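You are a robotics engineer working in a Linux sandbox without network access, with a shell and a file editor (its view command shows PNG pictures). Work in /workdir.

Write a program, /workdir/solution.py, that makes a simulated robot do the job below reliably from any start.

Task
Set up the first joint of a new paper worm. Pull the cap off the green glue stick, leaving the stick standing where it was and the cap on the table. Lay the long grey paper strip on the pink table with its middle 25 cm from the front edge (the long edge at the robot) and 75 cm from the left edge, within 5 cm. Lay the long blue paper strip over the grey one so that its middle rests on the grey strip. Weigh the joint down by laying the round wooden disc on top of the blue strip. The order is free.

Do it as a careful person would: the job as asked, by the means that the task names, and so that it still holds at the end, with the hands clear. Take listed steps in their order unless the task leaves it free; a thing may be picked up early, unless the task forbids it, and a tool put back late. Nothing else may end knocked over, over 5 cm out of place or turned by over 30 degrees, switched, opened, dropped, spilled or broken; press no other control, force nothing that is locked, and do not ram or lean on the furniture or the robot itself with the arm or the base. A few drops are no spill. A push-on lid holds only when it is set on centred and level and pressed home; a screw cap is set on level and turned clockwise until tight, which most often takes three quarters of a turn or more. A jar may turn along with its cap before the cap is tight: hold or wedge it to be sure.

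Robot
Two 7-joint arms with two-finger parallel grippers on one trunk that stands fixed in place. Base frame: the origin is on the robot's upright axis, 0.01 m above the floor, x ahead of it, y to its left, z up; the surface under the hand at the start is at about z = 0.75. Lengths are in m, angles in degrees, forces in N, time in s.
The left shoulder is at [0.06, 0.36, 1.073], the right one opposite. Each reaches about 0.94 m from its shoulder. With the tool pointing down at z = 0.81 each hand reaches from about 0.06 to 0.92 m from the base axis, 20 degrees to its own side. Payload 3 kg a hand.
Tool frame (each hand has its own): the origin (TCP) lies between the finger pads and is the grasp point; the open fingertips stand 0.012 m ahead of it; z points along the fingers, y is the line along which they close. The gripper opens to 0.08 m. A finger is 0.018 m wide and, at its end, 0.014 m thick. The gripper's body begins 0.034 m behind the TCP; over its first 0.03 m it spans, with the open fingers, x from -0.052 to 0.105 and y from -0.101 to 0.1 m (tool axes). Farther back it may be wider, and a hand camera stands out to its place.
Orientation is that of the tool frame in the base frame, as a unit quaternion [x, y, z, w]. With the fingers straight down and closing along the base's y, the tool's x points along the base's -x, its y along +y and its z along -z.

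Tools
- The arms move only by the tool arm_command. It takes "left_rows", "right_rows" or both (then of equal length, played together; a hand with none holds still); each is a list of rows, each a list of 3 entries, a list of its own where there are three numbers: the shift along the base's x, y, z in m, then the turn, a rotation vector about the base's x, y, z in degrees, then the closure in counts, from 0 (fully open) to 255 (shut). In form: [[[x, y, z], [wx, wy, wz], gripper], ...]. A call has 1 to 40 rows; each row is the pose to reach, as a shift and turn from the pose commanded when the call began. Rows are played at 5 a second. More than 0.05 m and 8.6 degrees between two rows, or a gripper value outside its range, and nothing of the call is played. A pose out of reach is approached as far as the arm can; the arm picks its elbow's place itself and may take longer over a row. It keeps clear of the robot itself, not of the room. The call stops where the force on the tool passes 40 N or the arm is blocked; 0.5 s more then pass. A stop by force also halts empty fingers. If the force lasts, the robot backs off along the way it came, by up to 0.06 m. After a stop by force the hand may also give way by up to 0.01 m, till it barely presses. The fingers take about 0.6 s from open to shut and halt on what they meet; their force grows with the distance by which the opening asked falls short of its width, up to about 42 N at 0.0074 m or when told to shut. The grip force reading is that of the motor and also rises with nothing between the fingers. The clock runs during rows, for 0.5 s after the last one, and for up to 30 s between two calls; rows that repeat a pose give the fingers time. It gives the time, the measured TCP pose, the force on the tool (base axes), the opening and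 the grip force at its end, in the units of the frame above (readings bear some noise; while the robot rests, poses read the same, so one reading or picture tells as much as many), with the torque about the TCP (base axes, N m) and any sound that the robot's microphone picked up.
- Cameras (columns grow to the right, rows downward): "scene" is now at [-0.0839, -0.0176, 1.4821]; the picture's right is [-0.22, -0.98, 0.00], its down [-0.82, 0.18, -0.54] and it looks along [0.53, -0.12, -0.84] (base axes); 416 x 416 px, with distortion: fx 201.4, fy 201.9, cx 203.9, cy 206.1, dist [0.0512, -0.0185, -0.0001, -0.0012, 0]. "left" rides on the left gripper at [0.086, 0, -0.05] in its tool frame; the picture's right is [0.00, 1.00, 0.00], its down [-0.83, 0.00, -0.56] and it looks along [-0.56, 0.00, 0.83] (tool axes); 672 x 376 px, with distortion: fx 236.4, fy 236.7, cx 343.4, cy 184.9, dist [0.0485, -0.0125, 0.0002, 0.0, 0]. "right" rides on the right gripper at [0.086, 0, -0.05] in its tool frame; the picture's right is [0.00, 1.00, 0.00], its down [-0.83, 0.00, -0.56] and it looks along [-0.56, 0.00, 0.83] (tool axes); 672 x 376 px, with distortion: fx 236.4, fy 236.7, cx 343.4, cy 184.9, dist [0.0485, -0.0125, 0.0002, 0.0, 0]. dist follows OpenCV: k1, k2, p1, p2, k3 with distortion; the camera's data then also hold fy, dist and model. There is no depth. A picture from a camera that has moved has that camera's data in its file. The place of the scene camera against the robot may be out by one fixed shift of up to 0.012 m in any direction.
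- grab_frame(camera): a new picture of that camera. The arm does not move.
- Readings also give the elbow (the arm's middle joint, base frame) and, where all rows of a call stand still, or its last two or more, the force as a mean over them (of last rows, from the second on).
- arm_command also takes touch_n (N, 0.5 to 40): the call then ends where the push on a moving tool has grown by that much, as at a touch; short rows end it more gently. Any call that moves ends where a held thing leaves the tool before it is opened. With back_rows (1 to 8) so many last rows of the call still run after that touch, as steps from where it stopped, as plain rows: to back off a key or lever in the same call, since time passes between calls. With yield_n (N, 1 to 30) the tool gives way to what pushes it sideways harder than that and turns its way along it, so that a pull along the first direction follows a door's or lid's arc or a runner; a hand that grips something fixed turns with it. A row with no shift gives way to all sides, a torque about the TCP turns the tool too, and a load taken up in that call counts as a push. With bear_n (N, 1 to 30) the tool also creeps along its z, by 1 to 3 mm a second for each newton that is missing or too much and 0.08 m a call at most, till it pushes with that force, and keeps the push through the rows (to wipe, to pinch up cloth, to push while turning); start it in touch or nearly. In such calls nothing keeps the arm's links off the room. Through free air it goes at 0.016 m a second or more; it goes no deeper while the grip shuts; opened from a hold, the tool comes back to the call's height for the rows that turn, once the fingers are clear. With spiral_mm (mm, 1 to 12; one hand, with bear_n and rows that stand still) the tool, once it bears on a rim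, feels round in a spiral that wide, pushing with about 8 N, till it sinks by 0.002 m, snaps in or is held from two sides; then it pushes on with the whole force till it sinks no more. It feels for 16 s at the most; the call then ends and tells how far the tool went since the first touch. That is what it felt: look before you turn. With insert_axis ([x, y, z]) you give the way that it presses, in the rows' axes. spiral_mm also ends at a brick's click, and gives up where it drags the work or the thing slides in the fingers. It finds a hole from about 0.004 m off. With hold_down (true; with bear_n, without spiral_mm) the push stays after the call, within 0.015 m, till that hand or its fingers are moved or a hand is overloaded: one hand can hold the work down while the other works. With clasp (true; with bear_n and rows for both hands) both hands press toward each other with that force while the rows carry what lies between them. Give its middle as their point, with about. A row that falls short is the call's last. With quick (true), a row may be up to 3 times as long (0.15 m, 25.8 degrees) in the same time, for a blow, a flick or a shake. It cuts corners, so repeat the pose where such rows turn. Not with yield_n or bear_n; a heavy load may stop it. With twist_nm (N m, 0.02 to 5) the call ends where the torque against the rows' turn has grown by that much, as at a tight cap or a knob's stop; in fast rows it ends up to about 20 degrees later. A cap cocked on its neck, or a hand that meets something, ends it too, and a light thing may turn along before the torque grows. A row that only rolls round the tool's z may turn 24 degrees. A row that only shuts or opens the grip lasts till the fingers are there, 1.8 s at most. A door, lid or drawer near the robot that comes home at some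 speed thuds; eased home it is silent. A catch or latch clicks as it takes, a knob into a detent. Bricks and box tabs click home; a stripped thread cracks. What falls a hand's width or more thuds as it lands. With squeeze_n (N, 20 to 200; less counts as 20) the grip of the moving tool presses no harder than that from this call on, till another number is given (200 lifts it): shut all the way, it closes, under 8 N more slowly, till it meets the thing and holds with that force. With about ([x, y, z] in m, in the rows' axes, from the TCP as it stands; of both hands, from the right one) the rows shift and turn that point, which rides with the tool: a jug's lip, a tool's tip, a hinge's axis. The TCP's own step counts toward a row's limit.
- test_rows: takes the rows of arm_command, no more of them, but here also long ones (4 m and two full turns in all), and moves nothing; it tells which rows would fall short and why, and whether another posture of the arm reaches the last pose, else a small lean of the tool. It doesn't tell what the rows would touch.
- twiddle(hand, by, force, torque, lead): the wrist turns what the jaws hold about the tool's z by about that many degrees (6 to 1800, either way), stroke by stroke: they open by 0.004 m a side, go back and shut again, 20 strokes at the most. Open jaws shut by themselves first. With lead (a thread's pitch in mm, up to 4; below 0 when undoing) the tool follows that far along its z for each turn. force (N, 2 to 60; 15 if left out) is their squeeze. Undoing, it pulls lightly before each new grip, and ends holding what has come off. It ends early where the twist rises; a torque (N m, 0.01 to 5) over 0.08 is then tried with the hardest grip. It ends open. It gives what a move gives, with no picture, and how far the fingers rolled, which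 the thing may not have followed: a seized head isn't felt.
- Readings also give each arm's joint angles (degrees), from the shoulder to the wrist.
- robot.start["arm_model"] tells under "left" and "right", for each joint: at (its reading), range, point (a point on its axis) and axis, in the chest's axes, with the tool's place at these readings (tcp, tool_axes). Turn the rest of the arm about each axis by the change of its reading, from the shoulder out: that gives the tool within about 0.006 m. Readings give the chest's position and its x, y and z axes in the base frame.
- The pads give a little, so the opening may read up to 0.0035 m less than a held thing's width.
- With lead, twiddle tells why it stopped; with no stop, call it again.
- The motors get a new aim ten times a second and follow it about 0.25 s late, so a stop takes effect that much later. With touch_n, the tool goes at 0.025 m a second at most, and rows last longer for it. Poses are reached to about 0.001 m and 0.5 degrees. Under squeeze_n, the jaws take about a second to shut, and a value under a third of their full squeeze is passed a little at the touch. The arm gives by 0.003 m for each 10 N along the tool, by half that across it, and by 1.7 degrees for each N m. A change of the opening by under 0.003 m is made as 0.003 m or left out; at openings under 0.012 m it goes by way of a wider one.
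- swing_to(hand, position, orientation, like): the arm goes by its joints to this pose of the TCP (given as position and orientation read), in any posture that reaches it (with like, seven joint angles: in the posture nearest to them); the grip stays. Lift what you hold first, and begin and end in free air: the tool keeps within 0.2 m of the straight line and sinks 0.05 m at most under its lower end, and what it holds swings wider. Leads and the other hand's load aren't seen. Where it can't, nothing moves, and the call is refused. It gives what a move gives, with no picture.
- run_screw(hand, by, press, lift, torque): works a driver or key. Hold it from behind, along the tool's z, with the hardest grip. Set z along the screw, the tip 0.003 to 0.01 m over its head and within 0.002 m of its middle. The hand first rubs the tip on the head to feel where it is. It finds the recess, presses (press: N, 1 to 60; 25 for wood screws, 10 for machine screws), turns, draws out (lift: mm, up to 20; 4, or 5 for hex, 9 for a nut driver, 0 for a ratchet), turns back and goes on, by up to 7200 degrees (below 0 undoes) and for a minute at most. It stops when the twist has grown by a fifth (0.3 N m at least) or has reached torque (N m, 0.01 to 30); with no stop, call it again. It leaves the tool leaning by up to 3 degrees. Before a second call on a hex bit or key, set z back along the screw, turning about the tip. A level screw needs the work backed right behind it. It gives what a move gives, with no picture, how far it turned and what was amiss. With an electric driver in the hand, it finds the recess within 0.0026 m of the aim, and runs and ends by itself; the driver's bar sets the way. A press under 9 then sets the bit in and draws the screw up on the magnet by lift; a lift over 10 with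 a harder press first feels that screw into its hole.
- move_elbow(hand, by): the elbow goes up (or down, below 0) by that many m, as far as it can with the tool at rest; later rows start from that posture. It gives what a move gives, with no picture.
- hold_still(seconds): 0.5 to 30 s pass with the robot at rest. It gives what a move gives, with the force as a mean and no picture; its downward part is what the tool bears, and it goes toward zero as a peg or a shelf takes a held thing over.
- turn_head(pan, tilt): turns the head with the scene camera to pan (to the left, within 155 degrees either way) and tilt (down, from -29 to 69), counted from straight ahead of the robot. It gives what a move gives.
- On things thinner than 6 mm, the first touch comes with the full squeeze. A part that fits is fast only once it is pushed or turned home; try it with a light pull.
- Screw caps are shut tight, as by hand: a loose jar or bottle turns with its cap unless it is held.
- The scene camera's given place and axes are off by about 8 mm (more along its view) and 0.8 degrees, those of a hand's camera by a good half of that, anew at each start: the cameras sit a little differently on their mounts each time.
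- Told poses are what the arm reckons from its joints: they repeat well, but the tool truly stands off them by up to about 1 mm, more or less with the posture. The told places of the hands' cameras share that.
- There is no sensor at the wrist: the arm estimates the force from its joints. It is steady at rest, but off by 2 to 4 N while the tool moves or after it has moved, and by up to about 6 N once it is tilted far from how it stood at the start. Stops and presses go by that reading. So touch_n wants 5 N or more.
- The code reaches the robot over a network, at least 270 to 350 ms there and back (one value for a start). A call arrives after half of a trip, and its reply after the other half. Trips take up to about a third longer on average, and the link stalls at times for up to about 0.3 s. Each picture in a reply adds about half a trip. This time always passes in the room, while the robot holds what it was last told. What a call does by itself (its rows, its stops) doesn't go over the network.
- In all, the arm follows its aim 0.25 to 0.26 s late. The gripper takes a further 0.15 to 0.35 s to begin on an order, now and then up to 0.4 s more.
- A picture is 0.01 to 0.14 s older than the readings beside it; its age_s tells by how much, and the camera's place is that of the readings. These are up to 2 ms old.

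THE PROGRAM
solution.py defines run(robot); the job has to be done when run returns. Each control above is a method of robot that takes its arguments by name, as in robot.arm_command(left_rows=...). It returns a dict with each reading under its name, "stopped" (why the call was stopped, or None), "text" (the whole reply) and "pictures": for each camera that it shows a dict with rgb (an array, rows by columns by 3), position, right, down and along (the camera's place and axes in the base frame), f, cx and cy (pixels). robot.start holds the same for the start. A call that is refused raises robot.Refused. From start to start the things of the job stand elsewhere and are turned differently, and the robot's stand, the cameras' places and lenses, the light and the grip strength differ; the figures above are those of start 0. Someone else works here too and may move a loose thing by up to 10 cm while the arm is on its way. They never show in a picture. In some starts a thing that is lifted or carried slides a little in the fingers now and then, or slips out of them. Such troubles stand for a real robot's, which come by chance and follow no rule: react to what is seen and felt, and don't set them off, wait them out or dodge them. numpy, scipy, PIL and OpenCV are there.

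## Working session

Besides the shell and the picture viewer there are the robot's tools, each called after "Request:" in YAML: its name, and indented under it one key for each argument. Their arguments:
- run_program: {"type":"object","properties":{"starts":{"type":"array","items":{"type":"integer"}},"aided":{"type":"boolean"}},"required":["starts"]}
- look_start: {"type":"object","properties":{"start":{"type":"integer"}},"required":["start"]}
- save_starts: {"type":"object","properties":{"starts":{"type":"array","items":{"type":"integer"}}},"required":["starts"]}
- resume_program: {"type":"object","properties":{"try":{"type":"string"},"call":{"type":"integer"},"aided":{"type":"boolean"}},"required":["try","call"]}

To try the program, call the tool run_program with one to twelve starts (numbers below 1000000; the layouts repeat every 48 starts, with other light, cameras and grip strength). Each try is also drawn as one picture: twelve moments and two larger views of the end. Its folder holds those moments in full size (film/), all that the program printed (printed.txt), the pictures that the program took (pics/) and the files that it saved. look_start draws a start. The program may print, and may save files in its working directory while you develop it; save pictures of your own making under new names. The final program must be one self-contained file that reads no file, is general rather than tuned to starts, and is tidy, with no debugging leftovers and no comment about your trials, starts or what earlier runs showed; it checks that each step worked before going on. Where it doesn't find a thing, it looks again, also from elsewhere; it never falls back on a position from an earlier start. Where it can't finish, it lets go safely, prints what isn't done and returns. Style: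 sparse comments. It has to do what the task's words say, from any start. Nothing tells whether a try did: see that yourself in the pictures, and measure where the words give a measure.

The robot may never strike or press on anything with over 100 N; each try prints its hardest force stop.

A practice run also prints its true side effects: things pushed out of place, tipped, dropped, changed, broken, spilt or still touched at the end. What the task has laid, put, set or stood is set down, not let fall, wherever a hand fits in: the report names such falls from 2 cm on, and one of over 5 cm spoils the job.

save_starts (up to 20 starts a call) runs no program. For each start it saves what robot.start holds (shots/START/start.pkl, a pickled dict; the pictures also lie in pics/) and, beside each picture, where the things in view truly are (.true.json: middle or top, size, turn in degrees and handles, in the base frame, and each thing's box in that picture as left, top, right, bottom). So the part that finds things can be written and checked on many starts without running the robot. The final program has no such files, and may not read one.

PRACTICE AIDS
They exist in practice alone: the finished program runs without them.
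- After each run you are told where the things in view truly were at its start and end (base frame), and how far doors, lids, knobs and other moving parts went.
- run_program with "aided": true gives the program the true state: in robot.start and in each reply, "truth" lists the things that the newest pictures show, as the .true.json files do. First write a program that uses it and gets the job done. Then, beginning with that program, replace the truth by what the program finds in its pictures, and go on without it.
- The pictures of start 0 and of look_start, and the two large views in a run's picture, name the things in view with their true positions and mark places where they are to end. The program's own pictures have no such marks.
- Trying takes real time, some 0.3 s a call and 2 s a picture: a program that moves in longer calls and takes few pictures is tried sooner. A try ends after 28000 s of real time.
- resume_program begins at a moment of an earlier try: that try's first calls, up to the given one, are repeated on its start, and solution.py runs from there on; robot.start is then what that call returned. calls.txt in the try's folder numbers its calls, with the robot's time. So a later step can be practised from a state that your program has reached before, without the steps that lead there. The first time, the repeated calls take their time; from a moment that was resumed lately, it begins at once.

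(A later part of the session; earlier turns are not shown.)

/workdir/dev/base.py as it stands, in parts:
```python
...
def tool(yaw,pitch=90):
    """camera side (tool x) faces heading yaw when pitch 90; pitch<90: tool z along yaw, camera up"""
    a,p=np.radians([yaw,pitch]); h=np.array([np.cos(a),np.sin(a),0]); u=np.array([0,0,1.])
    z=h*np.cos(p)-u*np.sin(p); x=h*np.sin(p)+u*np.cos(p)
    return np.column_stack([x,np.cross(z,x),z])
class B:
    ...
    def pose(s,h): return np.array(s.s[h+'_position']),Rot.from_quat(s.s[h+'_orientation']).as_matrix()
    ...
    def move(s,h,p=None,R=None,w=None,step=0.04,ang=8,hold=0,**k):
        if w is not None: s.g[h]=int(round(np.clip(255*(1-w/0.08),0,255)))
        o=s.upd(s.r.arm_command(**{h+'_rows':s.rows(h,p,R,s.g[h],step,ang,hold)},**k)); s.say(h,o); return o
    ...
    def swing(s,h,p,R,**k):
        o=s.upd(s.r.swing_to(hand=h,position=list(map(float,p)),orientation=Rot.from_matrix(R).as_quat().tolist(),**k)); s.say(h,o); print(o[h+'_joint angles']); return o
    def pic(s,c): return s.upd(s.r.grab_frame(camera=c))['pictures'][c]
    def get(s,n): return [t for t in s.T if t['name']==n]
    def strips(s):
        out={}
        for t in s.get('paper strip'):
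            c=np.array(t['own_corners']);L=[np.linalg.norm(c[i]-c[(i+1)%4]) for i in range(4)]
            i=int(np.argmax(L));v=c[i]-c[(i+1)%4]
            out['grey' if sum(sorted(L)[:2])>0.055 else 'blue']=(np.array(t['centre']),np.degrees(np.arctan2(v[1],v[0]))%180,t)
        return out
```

Request:
run_program:
  starts: [1]
  aided: true

```text
start 1: the program ran to its end; ended at 37 s after 21 calls; force stops 0; side effects: none; picture: runs/003_start1/film.png
truly, at the start (base frame, m): glue stick middle [0.661, -0.274, 0.809], turned -95.0 degrees; paper strip middle [0.795, 0.169, 0.767], its own corners [[0.938, 0.127, 0.767], [0.664, 0.239, 0.77], [0.654, 0.211, 0.77], [0.927, 0.1, 0.767]], 100% lying open; pink craft table top [0.717, 0.043, 0.766], turned -95.0 degrees; paper strip middle [0.722, -0.104, 0.767], its own corners [[0.824, 0.006, 0.767], [0.604, -0.195, 0.767], [0.621, -0.215, 0.767], [0.84, -0.013, 0.767]], 100% lying open; wooden disc middle [0.305, -0.159, 0.769], turned 122.0 degrees; glue cap middle [0.661, -0.274, 0.84], turned -95.0 degrees; paper circle middle [0.589, -0.348, 0.766], its own corners [[0.572, -0.328, 0.766], [0.569, -0.366, 0.766], [0.607, -0.369, 0.766], [0.61, -0.331, 0.766]], 100% lying open; glue stick knob middle [0.661, -0.274, 0.772], turned to -0.0 degrees (shut 0.0, open 360.0); paper slip middle [0.569, -0.467, 0.766], its own corners [[0.533, -0.414, 0.766], [0.532, -0.519, 0.766], [0.606, -0.52, 0.766], [0.607, -0.415, 0.766]], 100% lying open; mixing dish middle [0.704, -0.478, 0.777], turned -95.0 degrees; jar cap middle [0.822, -0.128, 0.801], turned -95.0 degrees; paint brush middle [0.786, -0.35, 0.77], turned -13.0 degrees; jar cap middle [0.8, -0.181, 0.801], turned -95.0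 degrees; paint brush middle [0.778, -0.388, 0.77], turned -1.0 degrees; jar cap middle [0.794, -0.151, 0.801], turned -95.0 degrees; paint jar middle [0.822, -0.128, 0.786], turned -95.0 degrees
truly, at the end (base frame, m): glue stick middle [0.661, -0.274, 0.809], turned -95.0 degrees; paper strip middle [0.795, 0.169, 0.767], its own corners [[0.938, 0.127, 0.767], [0.664, 0.239, 0.77], [0.654, 0.211, 0.77], [0.927, 0.1, 0.767]], 100% lying open; pink craft table top [0.717, 0.043, 0.766], turned -95.0 degrees; paper strip middle [0.577, -0.098, 0.769], its own corners [[0.676, 0.009, 0.767], [0.462, -0.187, 0.767], [0.479, -0.206, 0.767], [0.693, -0.01, 0.768]], 100% lying open; wooden disc middle [0.305, -0.159, 0.769], turned 122.0 degrees; glue cap middle [0.661, -0.274, 0.84], turned -95.0 degrees; glue stick knob middle [0.661, -0.274, 0.772], turned to -0.0 degrees (shut 0.0, open 360.0); jar cap middle [0.794, -0.151, 0.801], turned -95.0 degrees; paint jar middle [0.794, -0.151, 0.786], turned -95.0 degrees; jar cap middle [0.8, -0.181, 0.801], turned -95.0 degrees; paint jar middle [0.8, -0.181, 0.786], turned -95.0 degrees; jar cap middle [0.824, -0.16, 0.801], turned -95.0 degrees; paper circle middle [0.589, -0.348, 0.766], its own corners [[0.572, -0.328, 0.766], [0.569, -0.366, 0.766], [0.607, -0.369, 0.766], [0.61, -0.331, 0.766]], 100% lying open; jar cap middle [0.848, -0.143, 0.801], turned -95.0 degrees; jar cap middle [0.843, -0.183, 0.801], turned -95.0 degrees; pen cap middle [0.623, 0.407, 0.772], turned -176.0 degrees
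truly, parts that move: glue stick knob turns from 0 (shut) to 360 (open) degrees: -0 at the start, -0 to -0 on the way, -0 at the end; peg's sprung half turns from 0 (shut) to 14 (open) degrees: -0 at the start, -0 to -0 on the way, -0 at the end
 0.767]], 'lies_open': 1.0})
left t 18.9 [0.4199 0.2508 0.9156] F [1.2, -0.5, -0.6] op 0.08 0.2 stop None []
right t 21.3 [ 0.5721 -0.1041  0.7787] F [1.4, -0.7, 6.1] op 0.0699 0.0 stop None []
(array([ 0.572, -0.103,  0.769]), np.float64(42.47388308838044), {'name': 'paper strip', 'centre': [0.572, -0.103, 0.769], 'corners': [[0.686, -0.015, 0.767], [0.67, 0.004, 0.767], [0.457, -0.191, 0.767], [0.474, -0.211, 0.767]], 'top_z': 0.783, 'own_corners': [[0.67, 0.004, 0.767], [0.457, -0.191, 0.767], [0.474, -0.211, 0.767], [0.686, -0.015, 0.767]], 'lies_open': 1.0})
right t 24.1 [ 0.5718 -0.1043  0.779 ] F [1.8, 0.3, 4.3] op 0.0602 0.0 stop None []
(array([ 0.571, -0.104,  0.77 ]), np.float64(42.674545579224684), {'name': 'paper strip', 'centre': [0.571, -0.104, 0.77], 'corners': [[0.682, -0.019, 0.767], [0.666, 0.0, 0.767], [0.461, -0.188, 0.767], [0.477, -0.208, 0.767]], 'top_z': 0.791, 'own_corners': [[0.666, 0.0, 0.767], [0.461, -0.188, 0.767], [0.477, -0.208, 0.767], [0.682, -0.019, 0.767]], 'lies_open': 1.0})
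right t 27.2 [ 0.5719 -0.104   0.779 ] F [1.6, 0.1, 4.9] op 0.0384 0.3 stop None []
(array([ 0.571, -0.103,  0.771]), np.float64(42.48312434306047), {'name': 'paper strip', 'centre': [0.571, -0.103, 0.771], 'corners': [[0.675, -0.026, 0.767], [0.658, -0.007, 0.767], [0.469, -0.181, 0.767], [0.485, -0.2, 0.767]], 'top_z': 0.799, 'own_corners': [[0.658, -0.007, 0.767], [0.469, -0.181, 0.767], [0.485, -0.2, 0.767], [0.675, -0.026, 0.767]], 'lies_open': 0.97})
right t 30.2 [ 0.5719 -0.1039  0.779 ] F [2.0, -0.3, 4.7] op 0.0185 0.1 stop None []
(array([ 0.571, -0.103,  0.771]), np.float64(42.43622978853499), {'name': 'paper strip', 'centre': [0.571, -0.103, 0.771], 'corners': [[0.667, -0.033, 0.767], [0.651, -0.014, 0.767], [0.476, -0.174, 0.767], [0.493, -0.193, 0.767]], 'top_z': 0.802, 'own_corners': [[0.651, -0.014, 0.767], [0.476, -0.174, 0.767], [0.493, -0.193, 0.767], [0.667, -0.033, 0.767]], 'lies_open': 0.9})
right t 34.0 [ 0.5721 -0.1036  0.7788] F [2.2, -0.1, 4.7] op 0.0794 0.1 stop None []
right t 35.4 [ 0.5718 -0.1046  0.8776] F [2.3, -0.6, 0.9] op 0.0796 0.1 stop None []
(array([ 0.577, -0.098,  0.769]), np.float64(42.48618976382227), {'name': 'paper strip', 'centre': [0.577, -0.098, 0.769], 'corners': [[0.693, -0.01, 0.768], [0.676, 0.009, 0.767], [0.462, -0.187, 0.767], [0.479, -0.206, 0.767]], 'top_z': 0.783, 'own_corners': [[0.676, 0.009, 0.767], [0.462, -0.187, 0.767], [0.479, -0.206, 0.767], [0.693, -0.01, 0.768]], 'lies_open': 1.0})
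```

```bash
cd /workdir; ls runs/003_start1/*; head -c 4500 runs/003_start1/printed.txt | grep -v '^left_\|^chest\|^head'; cat > dev/mont.py <<'E'
import sys,cv2,numpy as np
out,cols,fs=sys.argv[1],int(sys.argv[2]),sys.argv[3:]
ims=[]
for f in fs:
    i=cv2.imread(f)
    if i.shape[1]==672: i=i[::-1,::-1].copy()
    cv2.putText(i,'/'.join(f.split('/')[-3::2]),(4,14),0,0.45,(0,0,0),1); ims.append(i)
H=max(i.shape[0] for i in ims);W=max(i.shape[1] for i in ims)
M=np.zeros((H*((len(ims)+cols-1)//cols),W*cols,3),np.uint8)
for k,i in enumerate(ims): M[k//cols*H:k//cols*H+i.shape[0],k%cols*W:k%cols*W+i.shape[1]]=i
cv2.imwrite(out,M)
E
python3 dev/mont.py v/a.png 2 $(ls runs/003_start1/pics/*.png | tail -7 | sed 3d)
```

```text
runs/003_start1/calls.txt
runs/003_start1/film.png
runs/003_start1/printed.txt
runs/003_start1/solution.py

runs/003_start1/film:
00_0s.png
01_5s.png
02_5s.png
03_14s.png
04_14s.png
05_21s.png
06_21s.png
07_27s.png
08_27s.png
09_34s.png
10_34s.png
11_37s.png

runs/003_start1/pics:
000_left.json
000_left.png
000_right.json
000_right.png
000_scene.json
000_scene.png
005_right.json
005_right.png
009_right.json
009_right.png
013_right.json
013_right.png
015_right.json
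015_right.png
018_right.json
018_right.png
020_right.json
020_right.png
021_left.json
021_left.png
025_right.json
025_right.png
026_left.json
026_left.png
left t 2.5 [0.4501 0.3504 1.0493] F [0.4, -1.4, -0.6] op 0.08 0.2 stop None []
right t 5.3 [ 0.721  -0.1035  0.9259] F [2.0, 0.0, 0.1] op 0.08 0.0 stop None []
right t 7.0 [ 0.7224 -0.104   0.797 ] F [1.7, -0.7, 0.2] op 0.08 0.0 stop None []
time_s: 7.0
right_position: [0.7224, -0.104, 0.797]
right_orientation: [0.403, 0.915, 0.002, 0.001]
right_contact_force: [1.7, -0.7, 0.2]
right_ft_torque: [0.18, -0.06, -0.06]
right_opening: 0.08
right_grasp_force: 0.0
right_joint angles: [15.5, 49.3, 6.8, 86.2, -7.1, 44.7, 72.5]
right_elbow: [0.34, -0.2719, 1.2171]
right joints allow a turn about the tool's z of: [70.0, -300.0]
right t 10.1 [ 0.7226 -0.1041  0.7793] F [1.3, -1.5, 2.2] op 0.08 0.1 stop stopped in row 8 (right hand): the force on the tool changed by as much as was asked; the commanded pose now lies on the row's line, as far along as the tool got []
time_s: 10.1
right_position: [0.7226, -0.1041, 0.7793]
right_orientation: [0.403, 0.915, 0.002, 0.0]
right_contact_force: [1.3, -1.5, 2.2]
right_ft_torque: [0.17, 0.08, -0.04]
right_opening: 0.08
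right_grasp_force: 0.1
right_joint angles: [15.7, 51.3, 6.5, 85.4, -7.2, 43.6, 72.6]
right_elbow: [0.3439, -0.2699, 1.207]
right joints allow a turn about the tool's z of: [70.0, -300.0]
stopped in row 8 (right hand): the force on the tool changed by as much as was asked; the commanded pose now lies on the row's line, as far along as the tool got
right t 14.1 [ 0.5724 -0.1039  0.7788] F [2.7, -1.2, 4.7] op 0.08 0.1 stop None []
time_s: 14.1
right_position: [0.5724, -0.1039, 0.7788]
right_orientation: [0.404, 0.915, -0.001, 0.001]
right_contact_force: [2.7, -1.2, 4.7]
right_ft_torque: [0.21, 0.32, -0.08]
right_opening: 0.08
right_grasp_force: 0.1
right_joint angles: [20.0, 33.1, 6.1, 120.7, -7.7, 26.6, 79.5]
right_elbow: [0.284, -0.269, 1.293]
right joints allow a turn about the tool's z of: [80.0, -320.0]
(array([ 0.572, -0.103,  0.767]), np.float64(42.55758468934291), {'name': 'paper strip', 'centre': [0.572, -0.103, 0.767], 'corners': [[0.69, -0.012, 0.767], [0.674, 0.007, 0.767], [0.454, -0.195, 0.767], [0.471, -0.214, 0.767]], 'top_z': 0.767, 'own_corners': [[0.674, 0.007, 0.767], [0.454, -0.195, 0.767], [0.471, -0.214, 0.767], [0.69, -0.012, 0.767]], 'lies_open': 1.0})
left t 18.9 [0.4199 0.2508 0.9156] F [1.2, -0.5, -0.6] op 0.08 0.2 stop None []
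right t 21.3 [ 0.5721 -0.1041  0.7787] F [1.4, -0.7, 6.1] op 0.0699 0.0 stop None []
(array([ 0.572, -0.103,  0.769]), np.float64(42.47388308838044), {'name': 'paper strip', 'centre': [0.572, -0.103, 0.769], 'corners': [[0.686, -0.015, 0.767], [0.67, 0.004, 0.767], [0.457, -0.191, 0.767], [0.474, -0.211, 0.767]], 'top_z': 0.783, 'own_corners': [[0.67, 0.004, 0.767], [0.457, -0.191, 0.767], [0.474, -0.211, 0.767], [0.686, -0.015, 0.767]], 'lies_open': 1.0})
right t 24.1 [ 0.5718 -0.1043  0.779 ] F [1.8, 0.3, 4.3] op 0.0602 0.0 stop None []
(array([ 0.571, -0.104,  0.77 ]), np.float64(42.674545579224684), {'name': 'paper strip', 'centre': [0.571, -0.104, 0.77], 'corners': [[0.682, -0.019, 0.767], [0.666, 0.0, 0.767], [0.461, -0.188, 0.767], [0.477, -0.208, 0.767]], 'top_z': 0.791, 'own_corners': [[0.666, 0.0, 0.767], [0.461, -0.188, 0.767], [0.47
```

View /workdir/v/a.png

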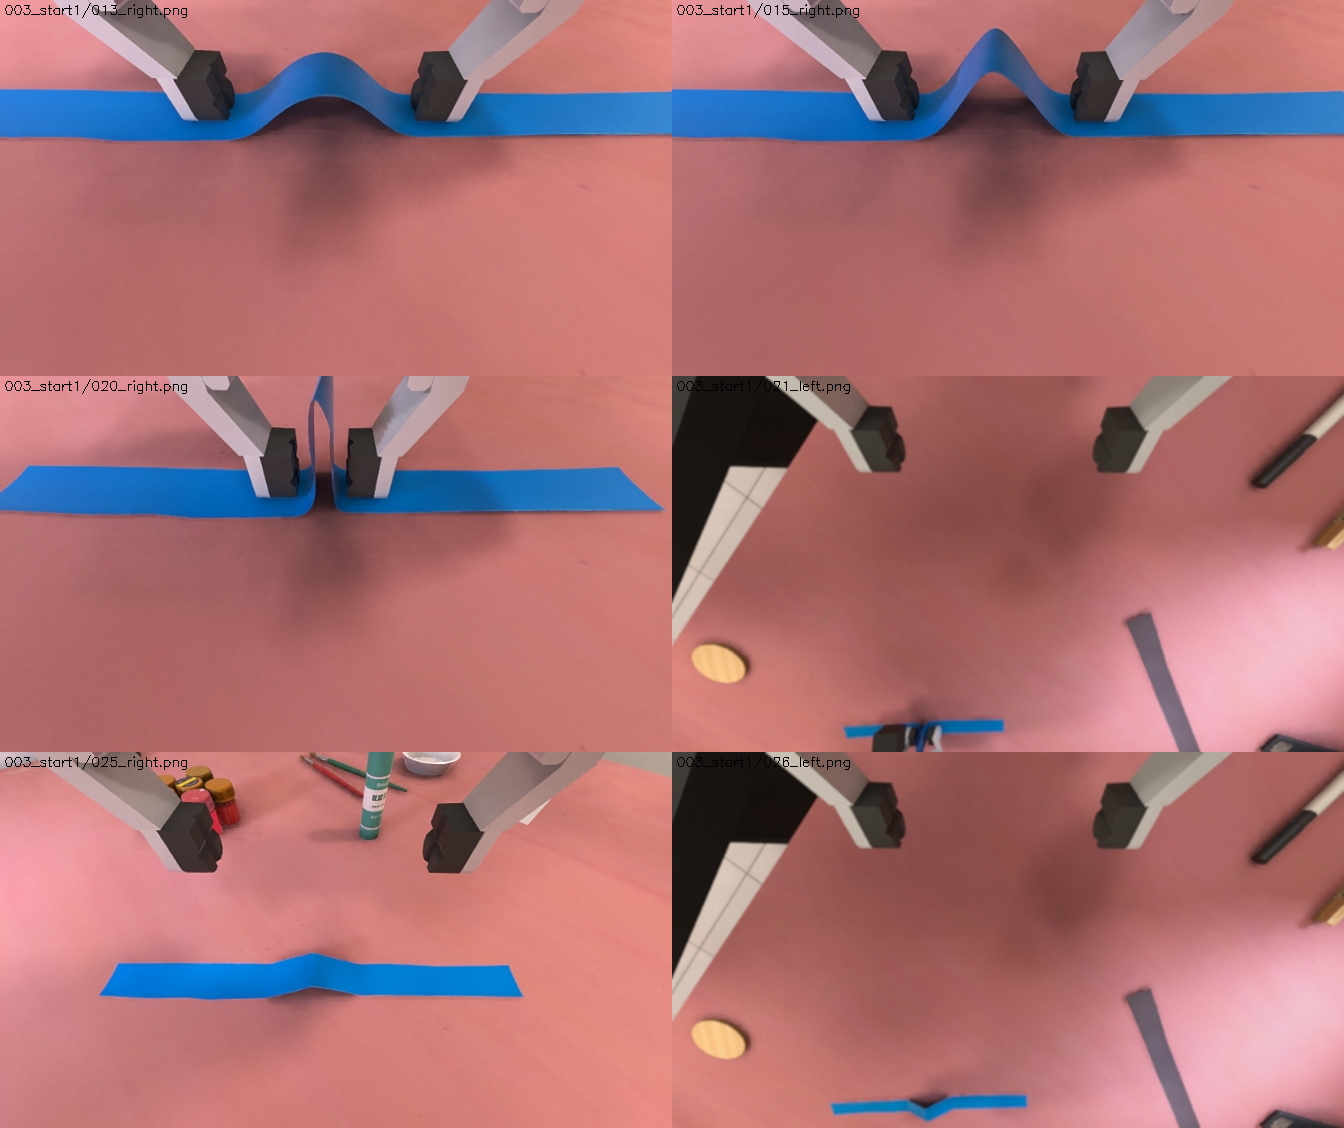

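```bash
cd /workdir; cat > dev/e2.py <<'E'
def run(robot):
    b=B(robot); zt=b.get('pink craft table')[0]['top'][2]
    S=b.strips(); D=np.array(b.get('wooden disc')[0]['centre'])
    def show():
        for k,v in b.strips().items(): print('   ',k,v[0],round(v[1],1),v[2]['top_z'],np.array(v[2]['own_corners'])[:,2])
        print('   ',[(t['centre'],t['tilt']) for t in b.get('wooden disc')])
    def land(h,c,R):
        b.move(h,[c[0],c[1],zt+0.16],R)
        b.move(h,[c[0],c[1],zt+0.025],R)
        b.move(h,[c[0],c[1],zt],R,step=0.003,touch_n=5)
        return b.pose(h)[0]
    G=np.array([0.536,0.039])
    c,a,_=S['grey']
    p=land('left',c,tool(a+90))
    b.move('left',[*G,p[2]],tool(135+90),step=0.015,ang=4,bear_n=5)
    b.move('left',[*G,zt+0.15]); b.pic('left'); show()
    b.move('left',[0.45,0.4,1.05],tool(180))
    c,a,_=S['blue']
    p=land('right',c,tool(a+90))
    u=np.array([1,-1])/2**.5
    b.move('right',[*(G+0.19*u),p[2]],tool(135),step=0.015,ang=4,bear_n=5)
    b.move('right',w=0.072,hold=3,bear_n=5)
    b.pic('right'); show()
    b.move('right',[*(G+0.1*u),p[2]],tool(135),step=0.01,ang=4,bear_n=5)
    b.pic('right'); show()
    b.move('right',[*G,p[2]],tool(135),step=0.01,ang=4,bear_n=5)
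    b.move('right',w=0.08,hold=3,bear_n=5)
    b.move('right',[*G,zt+0.1]); b.pic('right'); show()
    p=land('right',D,tool(180))
    b.move('right',p+[0,0,0.0007])
    b.move('right',w=0,hold=3,squeeze_n=20)
    b.move('right',p+[0,0,0.02]); b.pic('right'); show()
    b.move('right',[*G,p[2]+0.02])
    b.move('right',[*G,zt],step=0.003,touch_n=5)
    b.move('right',w=0.07,hold=2)
    b.move('right',[*G,zt+0.1]); b.pic('right'); show()
    b.move('right',[0.5,-0.1,1.0],tool(180),w=0.024)
    b.swing('left',[0.5,0.2,1.0],tool(-90,-30))
    b.pic('left')
E
cat dev/base.py dev/e2.py > solution.py
```

```text
(no output)
```

Request:
run_program:
  starts: [1]
  aided: true

```text
start 1: the program crashed; ended at 61 s after 33 calls; force stops 0; side effects: none; picture: runs/004_start1/film.png
truly, at the start (base frame, m): glue stick middle [0.661, -0.274, 0.809], turned -95.0 degrees; paper strip middle [0.795, 0.169, 0.767], its own corners [[0.938, 0.127, 0.767], [0.664, 0.239, 0.77], [0.654, 0.211, 0.77], [0.927, 0.1, 0.767]], 100% lying open; pink craft table top [0.717, 0.043, 0.766], turned -95.0 degrees; paper strip middle [0.722, -0.104, 0.767], its own corners [[0.824, 0.006, 0.767], [0.604, -0.195, 0.767], [0.621, -0.215, 0.767], [0.84, -0.013, 0.767]], 100% lying open; wooden disc middle [0.305, -0.159, 0.769], turned 122.0 degrees; glue cap middle [0.661, -0.274, 0.84], turned -95.0 degrees; paper circle middle [0.589, -0.348, 0.766], its own corners [[0.572, -0.328, 0.766], [0.569, -0.366, 0.766], [0.607, -0.369, 0.766], [0.61, -0.331, 0.766]], 100% lying open; glue stick knob middle [0.661, -0.274, 0.772], turned to -0.0 degrees (shut 0.0, open 360.0); paper slip middle [0.569, -0.467, 0.766], its own corners [[0.533, -0.414, 0.766],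 [0.532, -0.519, 0.766], [0.606, -0.52, 0.766], [0.607, -0.415, 0.766]], 100% lying open; mixing dish middle [0.704, -0.478, 0.777], turned -95.0 degrees; jar cap middle [0.822, -0.128, 0.801], turned -95.0 degrees; paint brush middle [0.786, -0.35, 0.77], turned -13.0 degrees; jar cap middle [0.8, -0.181, 0.801], turned -95.0 degrees; paint brush middle [0.778, -0.388, 0.77], turned -1.0 degrees; jar cap middle [0.794, -0.151, 0.801], turned -95.0 degrees; paint jar middle [0.822, -0.128, 0.786], turned -95.0 degrees
truly, at the end (base frame, m): glue stick middle [0.661, -0.274, 0.809], turned -95.0 degrees; paper strip middle [0.493, 0.081, 0.767], its own corners [[0.605, -0.016, 0.767], [0.402, 0.2, 0.769], [0.381, 0.178, 0.769], [0.584, -0.037, 0.767]], 100% lying open; pink craft table top [0.717, 0.043, 0.766], turned -95.0 degrees; paper strip middle [0.535, 0.041, 0.767], its own corners [[0.632, 0.156, 0.767], [0.422, -0.056, 0.767], [0.44, -0.075, 0.767], [0.649, 0.138, 0.767]], 100% lying open; wooden disc middle [0.536, 0.039, 0.77], turned 122.0 degrees; glue cap middle [0.661, -0.274, 0.84], turned -95.0 degrees; pen cap middle [0.623, 0.407, 0.772], turned -176.0 degrees; glue stick knob middle [0.661, -0.274, 0.772], turned to -0.0 degrees (shut 0.0, open 360.0); felt pen middle [0.619, 0.461, 0.773], turned -176.0 degrees; paper circle middle [0.589, -0.348, 0.766], its own corners [[0.572, -0.328, 0.766], [0.569, -0.366, 0.766], [0.607, -0.369, 0.766], [0.61, -0.331, 0.766]], 100% lying open; jar cap middle [0.794, -0.151, 0.801], turned -95.0 degrees; paint jar middle [0.794, -0.151, 0.786], turned -95.0 degrees; jar cap middle [0.822, -0.128, 0.801], turned -95.0 degrees; jar cap middle [0.824, -0.16, 0.801], turned -95.0 degrees; peg's sprung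 half middle [0.721, 0.428, 0.777], turned to -0.0 degrees (shut 0.0, open 14.0); paint jar middle [0.822, -0.128, 0.786], turned -95.0 degrees
truly, parts that move: glue stick knob turns from 0 (shut) to 360 (open) degrees: -0 at the start, -0 to -0 on the way, -0 at the end; stapler head turns from 4 (shut) to 0 (open) degrees: 4 at the start, 4 to 4 on the way, 4 at the end; staple magazine turns from 0 (shut) to 7 (open) degrees: 7 at the start, 7 to 7 on the way, 7 at the end; peg's sprung half turns from 0 (shut) to 14 (open) degrees: -0 at the start, -0 to -0 on the way, -0 at the end; peg's sprung half turns from 0 (shut) to 14 (open) degrees: -0 at the start, -0 to -0 on the way, -0 at the end; peg's sprung half turns from 0 (shut) to 14 (open) degrees: -0 at the start, -0 to -0 on the way, -0 at the end
 40.0 [ 0.3052 -0.1593  0.9256] F [2.2, 0.2, 2.2] op 0.08 0.1 stop None []
right t 41.6 [ 0.3043 -0.1581  0.792 ] F [1.1, -1.1, 3.1] op 0.08 0.0 stop None []
right t 43.8 [ 0.3053 -0.1589  0.778 ] F [1.7, 0.2, 2.3] op 0.08 0.1 stop stopped in row 6 (right hand): the force on the tool changed by as much as was asked; the commanded pose now lies on the row's line, as far along as the tool got []
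right t 44.9 [ 0.3054 -0.159   0.7792] F [1.3, 0.5, 1.8] op 0.08 0.1 stop None []
right t 47.8 [ 0.3055 -0.1595  0.7794] F [2.1, 0.1, 1.3] op 0.0586 17.2 stop None []
right t 48.8 [ 0.3052 -0.1586  0.7976] F [1.8, -1.6, 0.9] op 0.0586 17.5 stop None []
    grey [0.493 0.081 0.767] 133.1 0.769 [0.767 0.769 0.769 0.767]
    blue [0.536 0.04  0.767] 45.3 0.768 [0.767 0.767 0.767 0.768]
    [([0.305, -0.158, 0.788], 0)]
right t 52.0 [0.5365 0.0396 0.7972] F [0.6, -1.4, 0.5] op 0.0586 17.4 stop None []
right t 54.6 [0.5364 0.0393 0.7793] F [1.3, -1.5, 2.9] op 0.0586 17.1 stop stopped in row 9 (right hand): the force on the tool changed by as much as was asked; the commanded pose now lies on the row's line, as far along as the tool got []
right t 56.2 [0.5364 0.0393 0.7792] F [1.3, -1.6, 2.4] op 0.0696 0.1 stop None []
right t 57.7 [0.535  0.0387 0.8662] F [1.1, -0.6, 0.1] op 0.0696 0.0 stop None []
    grey [0.493 0.081 0.767] 133.2 0.769 [0.767 0.769 0.769 0.767]
    blue [0.535 0.041 0.767] 45.5 0.767 [0.767 0.767 0.767 0.767]
    [([0.536, 0.039, 0.77], 0)]
right t 60.1 [ 0.5008 -0.1007  0.999 ] F [1.6, 0.5, 2.3] op 0.0439 0.0 stop None []
Traceback (most recent call last):
  File "solution.py", line 77, in run
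    b.swing('left',[0.5,0.2,1.0],tool(-90,-30))
    ~~~~~~~^^^^^^^^^^^^^^^^^^^^^^^^^^^^^^^^^^^^
  File "solution.py", line 30, in swing
    o=s.upd(s.r.swing_to(hand=h,position=list(map(float,p)),orientation=Rot.from_matrix(R).as_quat().tolist(),**k)); s.say(h,o); print(o[h+'_joint angles']); return o
            ~~~~~~~~~~~~^^^^^^^^^^^^^^^^^^^^^^^^^^^^^^^^^^^^^^^^^^^^^^^^^^^^^^^^^^^^^^^^^^^^^^^^^^^^^^^^^^^^^^^^^^
Refused: it found no way there; nothing moved
```

```bash
cd /workdir; head -38 runs/004_start1/printed.txt | cut -c1-110; python3 dev/mont.py v/a.png 2 $(ls runs/004_start1/pics/*.png | tail -6)
```

```text
left t 2.7 [0.7953 0.1696 0.9257] F [0.2, -1.7, -0.7] op 0.08 0.2 stop None []
left t 4.4 [0.7948 0.1692 0.792 ] F [-0.9, -1.4, 0.6] op 0.08 0.1 stop None []
left t 6.6 [0.7949 0.1685 0.779 ] F [-0.5, -1.4, 0.7] op 0.08 0.1 stop stopped in row 7 (left hand): the force
left t 11.5 [0.5359 0.0391 0.779 ] F [0.9, -1.5, 4.1] op 0.08 0.1 stop None []
left t 13.1 [0.5356 0.0393 0.9134] F [0.2, -2.2, -0.8] op 0.08 0.1 stop None []
    grey [0.536 0.04  0.767] 134.9 0.769 [0.767 0.769 0.769 0.767]
    blue [ 0.722 -0.104  0.767] 42.4 0.767 [0.767 0.767 0.767 0.767]
    [([0.305, -0.159, 0.769], 0)]
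left t 16.5 [0.4497 0.3999 1.0495] F [0.9, -1.1, -1.3] op 0.08 0.1 stop None []
right t 19.2 [ 0.7215 -0.1035  0.9267] F [0.2, -1.0, 1.8] op 0.08 0.1 stop None []
right t 20.9 [ 0.7219 -0.104   0.7912] F [1.7, -0.5, 1.5] op 0.08 0.1 stop None []
right t 23.1 [ 0.7221 -0.1045  0.7788] F [1.7, -1.0, 2.6] op 0.08 0.1 stop stopped in row 7 (right hand): the 
right t 24.7 [ 0.6703 -0.0952  0.7787] F [1.5, -1.5, 4.7] op 0.08 0.1 stop None []
right t 26.8 [ 0.6703 -0.0944  0.7787] F [1.7, -1.9, 5.0] op 0.0712 0.0 stop None []
    grey [0.536 0.04  0.767] 134.9 0.769 [0.767 0.769 0.769 0.767]
    blue [ 0.67  -0.094  0.769] 45.3 0.783 [0.767 0.767 0.767 0.767]
    [([0.305, -0.159, 0.769], 0)]
right t 30.1 [ 0.6067 -0.0324  0.7788] F [3.6, -1.7, 4.6] op 0.0714 0.1 stop None []
    grey [0.536 0.04  0.767] 134.9 0.769 [0.767 0.769 0.769 0.767]
    blue [ 0.607 -0.031  0.769] 45.4 0.782 [0.767 0.767 0.767 0.767]
    [([0.305, -0.159, 0.769], 0)]
right t 33.7 [0.5362 0.0389 0.7789] F [1.9, -1.7, 4.9] op 0.0714 0.1 stop None []
right t 35.6 [0.5364 0.0397 0.7788] F [2.2, -0.8, 5.1] op 0.08 0.1 stop None []
right t 37.0 [0.5354 0.038  0.8643] F [0.8, 0.2, 1.1] op 0.08 0.0 stop None []
    grey [0.493 0.081 0.767] 133.1 0.769 [0.767 0.769 0.769 0.767]
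    blue [0.536 0.04  0.767] 45.3 0.768 [0.767 0.767 0.767 0.768]
    [([0.305, -0.159, 0.769], 0)]
right t 40.0 [ 0.3052 -0.1593  0.9256] F [2.2, 0.2, 2.2] op 0.08 0.1 stop None []
right t 41.6 [ 0.3043 -0.1581  0.792 ] F [1.1, -1.1, 3.1] op 0.08 0.0 stop None []
right t 43.8 [ 0.3053 -0.1589  0.778 ] F [1.7, 0.2, 2.3] op 0.08 0.1 stop stopped in row 6 (right hand): the f
right t 44.9 [ 0.3054 -0.159   0.7792] F [1.3, 0.5, 1.8] op 0.08 0.1 stop None []
right t 47.8 [ 0.3055 -0.1595  0.7794] F [2.1, 0.1, 1.3] op 0.0586 17.2 stop None []
right t 48.8 [ 0.3052 -0.1586  0.7976] F [1.8, -1.6, 0.9] op 0.0586 17.5 stop None []
    grey [0.493 0.081 0.767] 133.1 0.769 [0.767 0.769 0.769 0.767]
    blue [0.536 0.04  0.767] 45.3 0.768 [0.767 0.767 0.767 0.768]
    [([0.305, -0.158, 0.788], 0)]
right t 52.0 [0.5365 0.0396 0.7972] F [0.6, -1.4, 0.5] op 0.0586 17.4 stop None []
right t 54.6 [0.5364 0.0393 0.7793] F [1.3, -1.5, 2.9] op 0.0586 17.1 stop stopped in row 9 (right hand): the 
```

View /workdir/v/a.png

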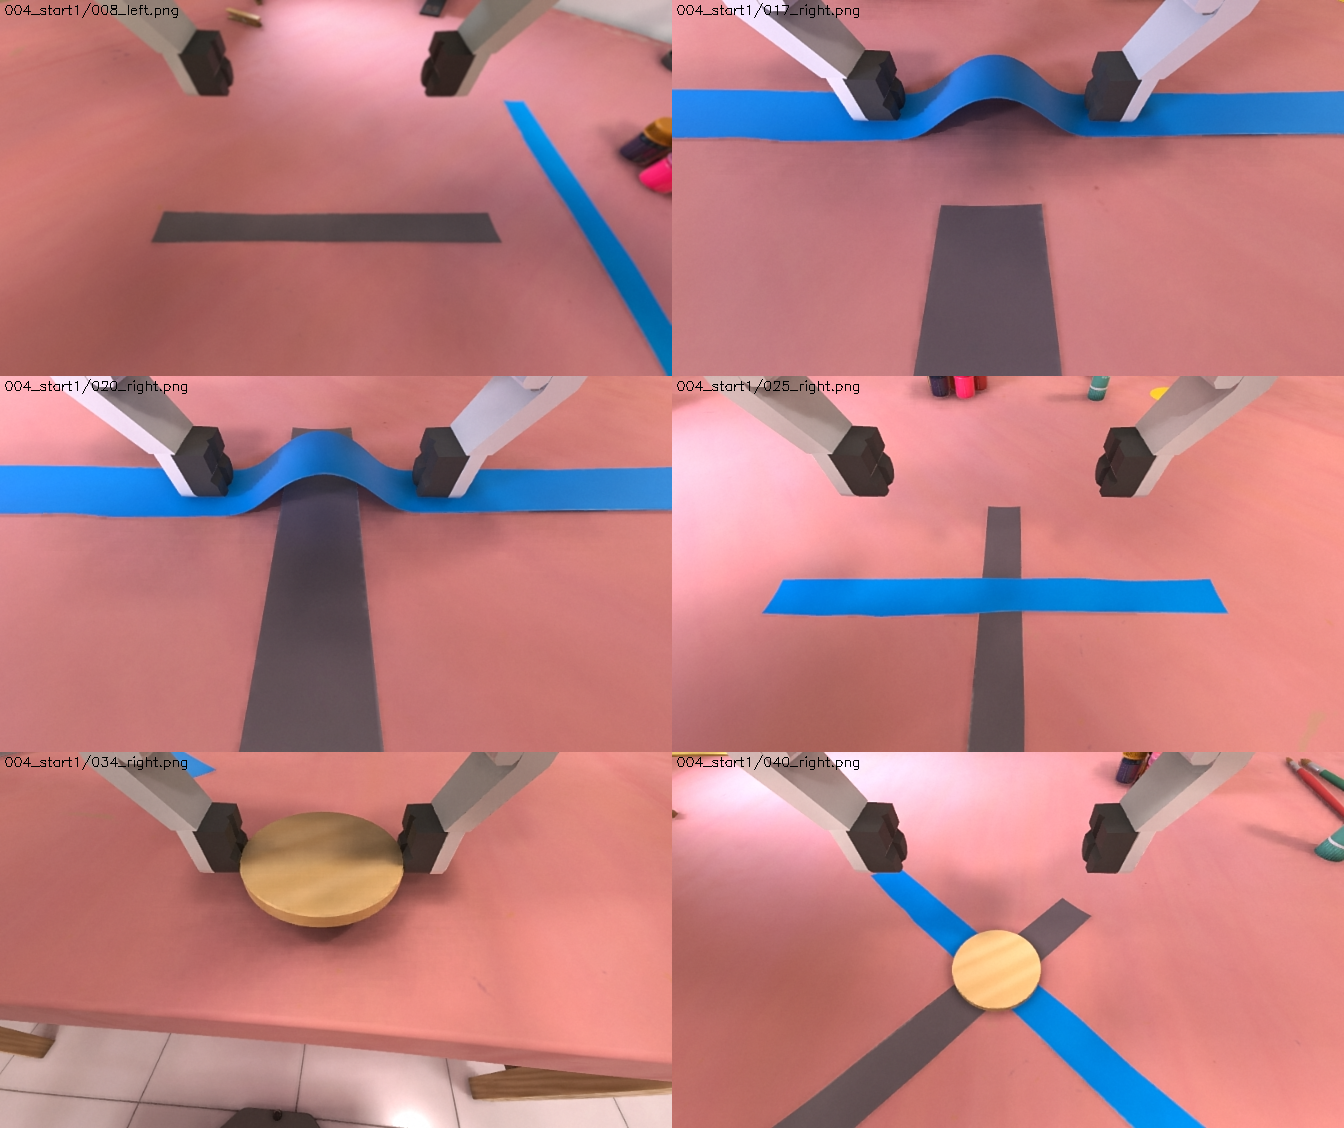

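```bash
cd /workdir; sed -n 10,18p runs/004_start1/calls.txt | cut -c1-150; cat > dev/e3.py <<'E'
def run(robot):
    b=B(robot); zt=0.766; b.g['right']=26
    def show():
        for k,v in b.strips().items(): print('   ',k,v[0],round(v[1],1),v[2]['top_z'],np.array(v[2]['own_corners'])[:,2])
    G=np.array([0.536,0.039]);u=np.array([1,-1])/2**.5
    for d in (0.075,0.05,0.025,0):
        b.move('right',[*(G+d*u),b.pose('right')[0][2]],tool(135),step=0.01,ang=4,bear_n=5)
        b.pic('right'); show()
    b.move('right',w=0.08,hold=3,bear_n=5)
    b.move('right',[*G,zt+0.1]); show()
    b.move('right',[0.5,-0.12,0.9],tool(180),w=0.024)
    b.move('left',[0.5,0.3,1.0],tool(90))
    b.move('left',[0.5,0.2,1.03],tool(90,140))
    b.pic('left')
    b.move('right',[0.5,-0.12,0.9],tool(270),w=0.024)
    b.pic('left')
E
cat dev/base.py dev/e3.py > solution.py
```

```text
10 23.1 s arm_command
11 24.7 s arm_command
12 26.8 s arm_command
13 27.2 s grab_frame
14 30.1 s arm_command
15 30.5 s grab_frame
16 33.7 s arm_command
17 35.6 s arm_command
18 37.0 s arm_command
```

Request:
resume_program:
  try: "004_start1"
  call: 15
  aided: true

```text
start 1: the program ran to its end; ended at 54 s after 16 calls; force stops 0; side effects: none; picture: runs/005_start1/film.png
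truly, at the start (base frame, m): glue stick middle [0.661, -0.274, 0.809], turned -95.0 degrees; paper strip middle [0.795, 0.169, 0.767], its own corners [[0.938, 0.127, 0.767], [0.664, 0.239, 0.77], [0.654, 0.211, 0.77], [0.927, 0.1, 0.767]], 100% lying open; pink craft table top [0.717, 0.043, 0.766], turned -95.0 degrees; paper strip middle [0.722, -0.104, 0.767], its own corners [[0.824, 0.006, 0.767], [0.604, -0.195, 0.767], [0.621, -0.215, 0.767], [0.84, -0.013, 0.767]], 100% lying open; wooden disc middle [0.305, -0.159, 0.769], turned 122.0 degrees; glue cap middle [0.661, -0.274, 0.84], turned -95.0 degrees; paper circle middle [0.589, -0.348, 0.766], its own corners [[0.572, -0.328, 0.766], [0.569, -0.366, 0.766], [0.607, -0.369, 0.766], [0.61, -0.331, 0.766]], 100% lying open; glue stick knob middle [0.661, -0.274, 0.772], turned to -0.0 degrees (shut 0.0, open 360.0); paper slip middle [0.569, -0.467, 0.766], its own corners [[0.533, -0.414, 0.766], [0.532, -0.519, 0.766], [0.606, -0.52, 0.766], [0.607, -0.415, 0.766]], 100% lying open; mixing dish middle [0.704, -0.478, 0.777], turned -95.0 degrees; jar cap middle [0.822, -0.128, 0.801], turned -95.0 degrees; paint brush middle [0.786, -0.35, 0.77], turned -13.0 degrees; jar cap middle [0.8, -0.181, 0.801], turned -95.0 degrees; paint brush middle [0.778, -0.388, 0.77], turned -1.0 degrees; jar cap middle [0.794, -0.151, 0.801], turned -95.0 degrees; paint jar middle [0.822, -0.128, 0.786], turned -95.0 degrees
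truly, at the end (base frame, m): glue stick middle [0.661, -0.274, 0.809], turned -95.0 degrees; paper strip middle [0.475, 0.099, 0.767], its own corners [[0.588, 0.003, 0.767], [0.383, 0.217, 0.769], [0.362, 0.195, 0.769], [0.567, -0.018, 0.767]], 100% lying open; pink craft table top [0.717, 0.043, 0.766], turned -95.0 degrees; paper strip middle [0.536, 0.041, 0.767], its own corners [[0.634, 0.154, 0.767], [0.422, -0.055, 0.767], [0.439, -0.074, 0.767], [0.651, 0.136, 0.767]], 100% lying open; wooden disc middle [0.305, -0.159, 0.769], turned 122.0 degrees; glue cap middle [0.661, -0.274, 0.84], turned -95.0 degrees; glue stick knob middle [0.661, -0.274, 0.772], turned to -0.0 degrees (shut 0.0, open 360.0); paper circle middle [0.589, -0.348, 0.766], its own corners [[0.572, -0.328, 0.766], [0.569, -0.366, 0.766], [0.607, -0.369, 0.766], [0.61, -0.331, 0.766]], 100% lying open; jar cap middle [0.794, -0.151, 0.801], turned -95.0 degrees; paint jar middle [0.794, -0.151, 0.786], turned -95.0 degrees; jar cap middle [0.8, -0.181, 0.801], turned -95.0 degrees; paint jar middle [0.8, -0.181, 0.786], turned -95.0 degrees; jar cap middle [0.822, -0.128, 0.801], turned -95.0 degrees; jar cap middle [0.824, -0.16, 0.801], turned -95.0 degrees; paint jar middle [0.822, -0.128, 0.786], turned -95.0 degrees; paint jar middle [0.824, -0.16, 0.786], turned -95.0 degrees
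truly, parts that move: glue stick knob turns from 0 (shut) to 360 (open) degrees: -0 at the start, -0 to -0 on the way, -0 at the end; stapler head turns from 4 (shut) to 0 (open) degrees: 4 at the start, 4 to 4 on the way, 4 at the end; staple magazine turns from 0 (shut) to 7 (open) degrees: 7 at the start, 7 to 7 on the way, 7 at the end; peg's sprung half turns from 0 (shut) to 14 (open) degrees: -0 at the start, -0 to -0 on the way, -0 at the end
right t 32.1 [ 0.5892 -0.0143  0.779 ] F [2.8, -1.4, 5.8] op 0.0712 0.0 stop None []
    grey [0.529 0.047 0.767] 134.9 0.769 [0.767 0.769 0.769 0.767]
    blue [ 0.592 -0.01   0.767] 45.3 0.768 [0.767 0.767 0.767 0.767]
right t 34.1 [0.5714 0.0033 0.7792] F [1.2, -1.4, 5.0] op 0.0714 0.0 stop None []
    grey [0.512 0.065 0.767] 134.7 0.769 [0.767 0.769 0.769 0.767]
    blue [0.575 0.007 0.767] 45.4 0.768 [0.767 0.767 0.767 0.767]
right t 36.1 [0.553  0.0215 0.779 ] F [2.4, -1.2, 4.4] op 0.0714 0.0 stop None []
    grey [0.494 0.083 0.767] 134.6 0.769 [0.767 0.769 0.769 0.767]
    blue [0.556 0.026 0.767] 45.3 0.767 [0.767 0.767 0.767 0.767]
right t 38.1 [0.5366 0.0396 0.7788] F [2.7, -1.5, 3.9] op 0.0714 0.1 stop None []
    grey [0.477 0.101 0.767] 134.7 0.769 [0.767 0.769 0.769 0.767]
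    blue [0.539 0.044 0.767] 45.1 0.768 [0.767 0.767 0.767 0.767]
right t 40.6 [0.5367 0.0398 0.7788] F [1.5, -1.2, 6.5] op 0.08 0.2 stop None []
right t 42.1 [0.5357 0.0383 0.8643] F [1.1, -0.5, 0.3] op 0.08 0.0 stop None []
    grey [0.475 0.099 0.767] 133.8 0.769 [0.767 0.769 0.769 0.767]
    blue [0.536 0.041 0.767] 44.7 0.768 [0.767 0.767 0.767 0.767]
right t 44.1 [ 0.5004 -0.1202  0.9006] F [2.2, 0.2, 0.4] op 0.0239 0.1 stop None []
left t 47.4 [0.5002 0.2997 1.0007] F [-0.4, -1.4, 0.3] op 0.08 0.0 stop None []
left t 49.7 [0.4996 0.1999 1.03  ] F [0.9, -0.1, 0.2] op 0.08 0.0 stop None []
right t 53.6 [ 0.5002 -0.1205  0.8999] F [0.4, -0.9, 1.1] op 0.0239 0.1 stop None []
```

```bash
cd /workdir; python3 dev/mont.py v/a.png 2 $(ls runs/005_start1/pics/*.png | tail -2) runs/005_start1/film/11*; python3 -c "
import cv2,glob;print(cv2.imread(glob.glob('runs/005_start1/film/11*')[0]).shape)"
```

```text
(400, 640, 3)
```

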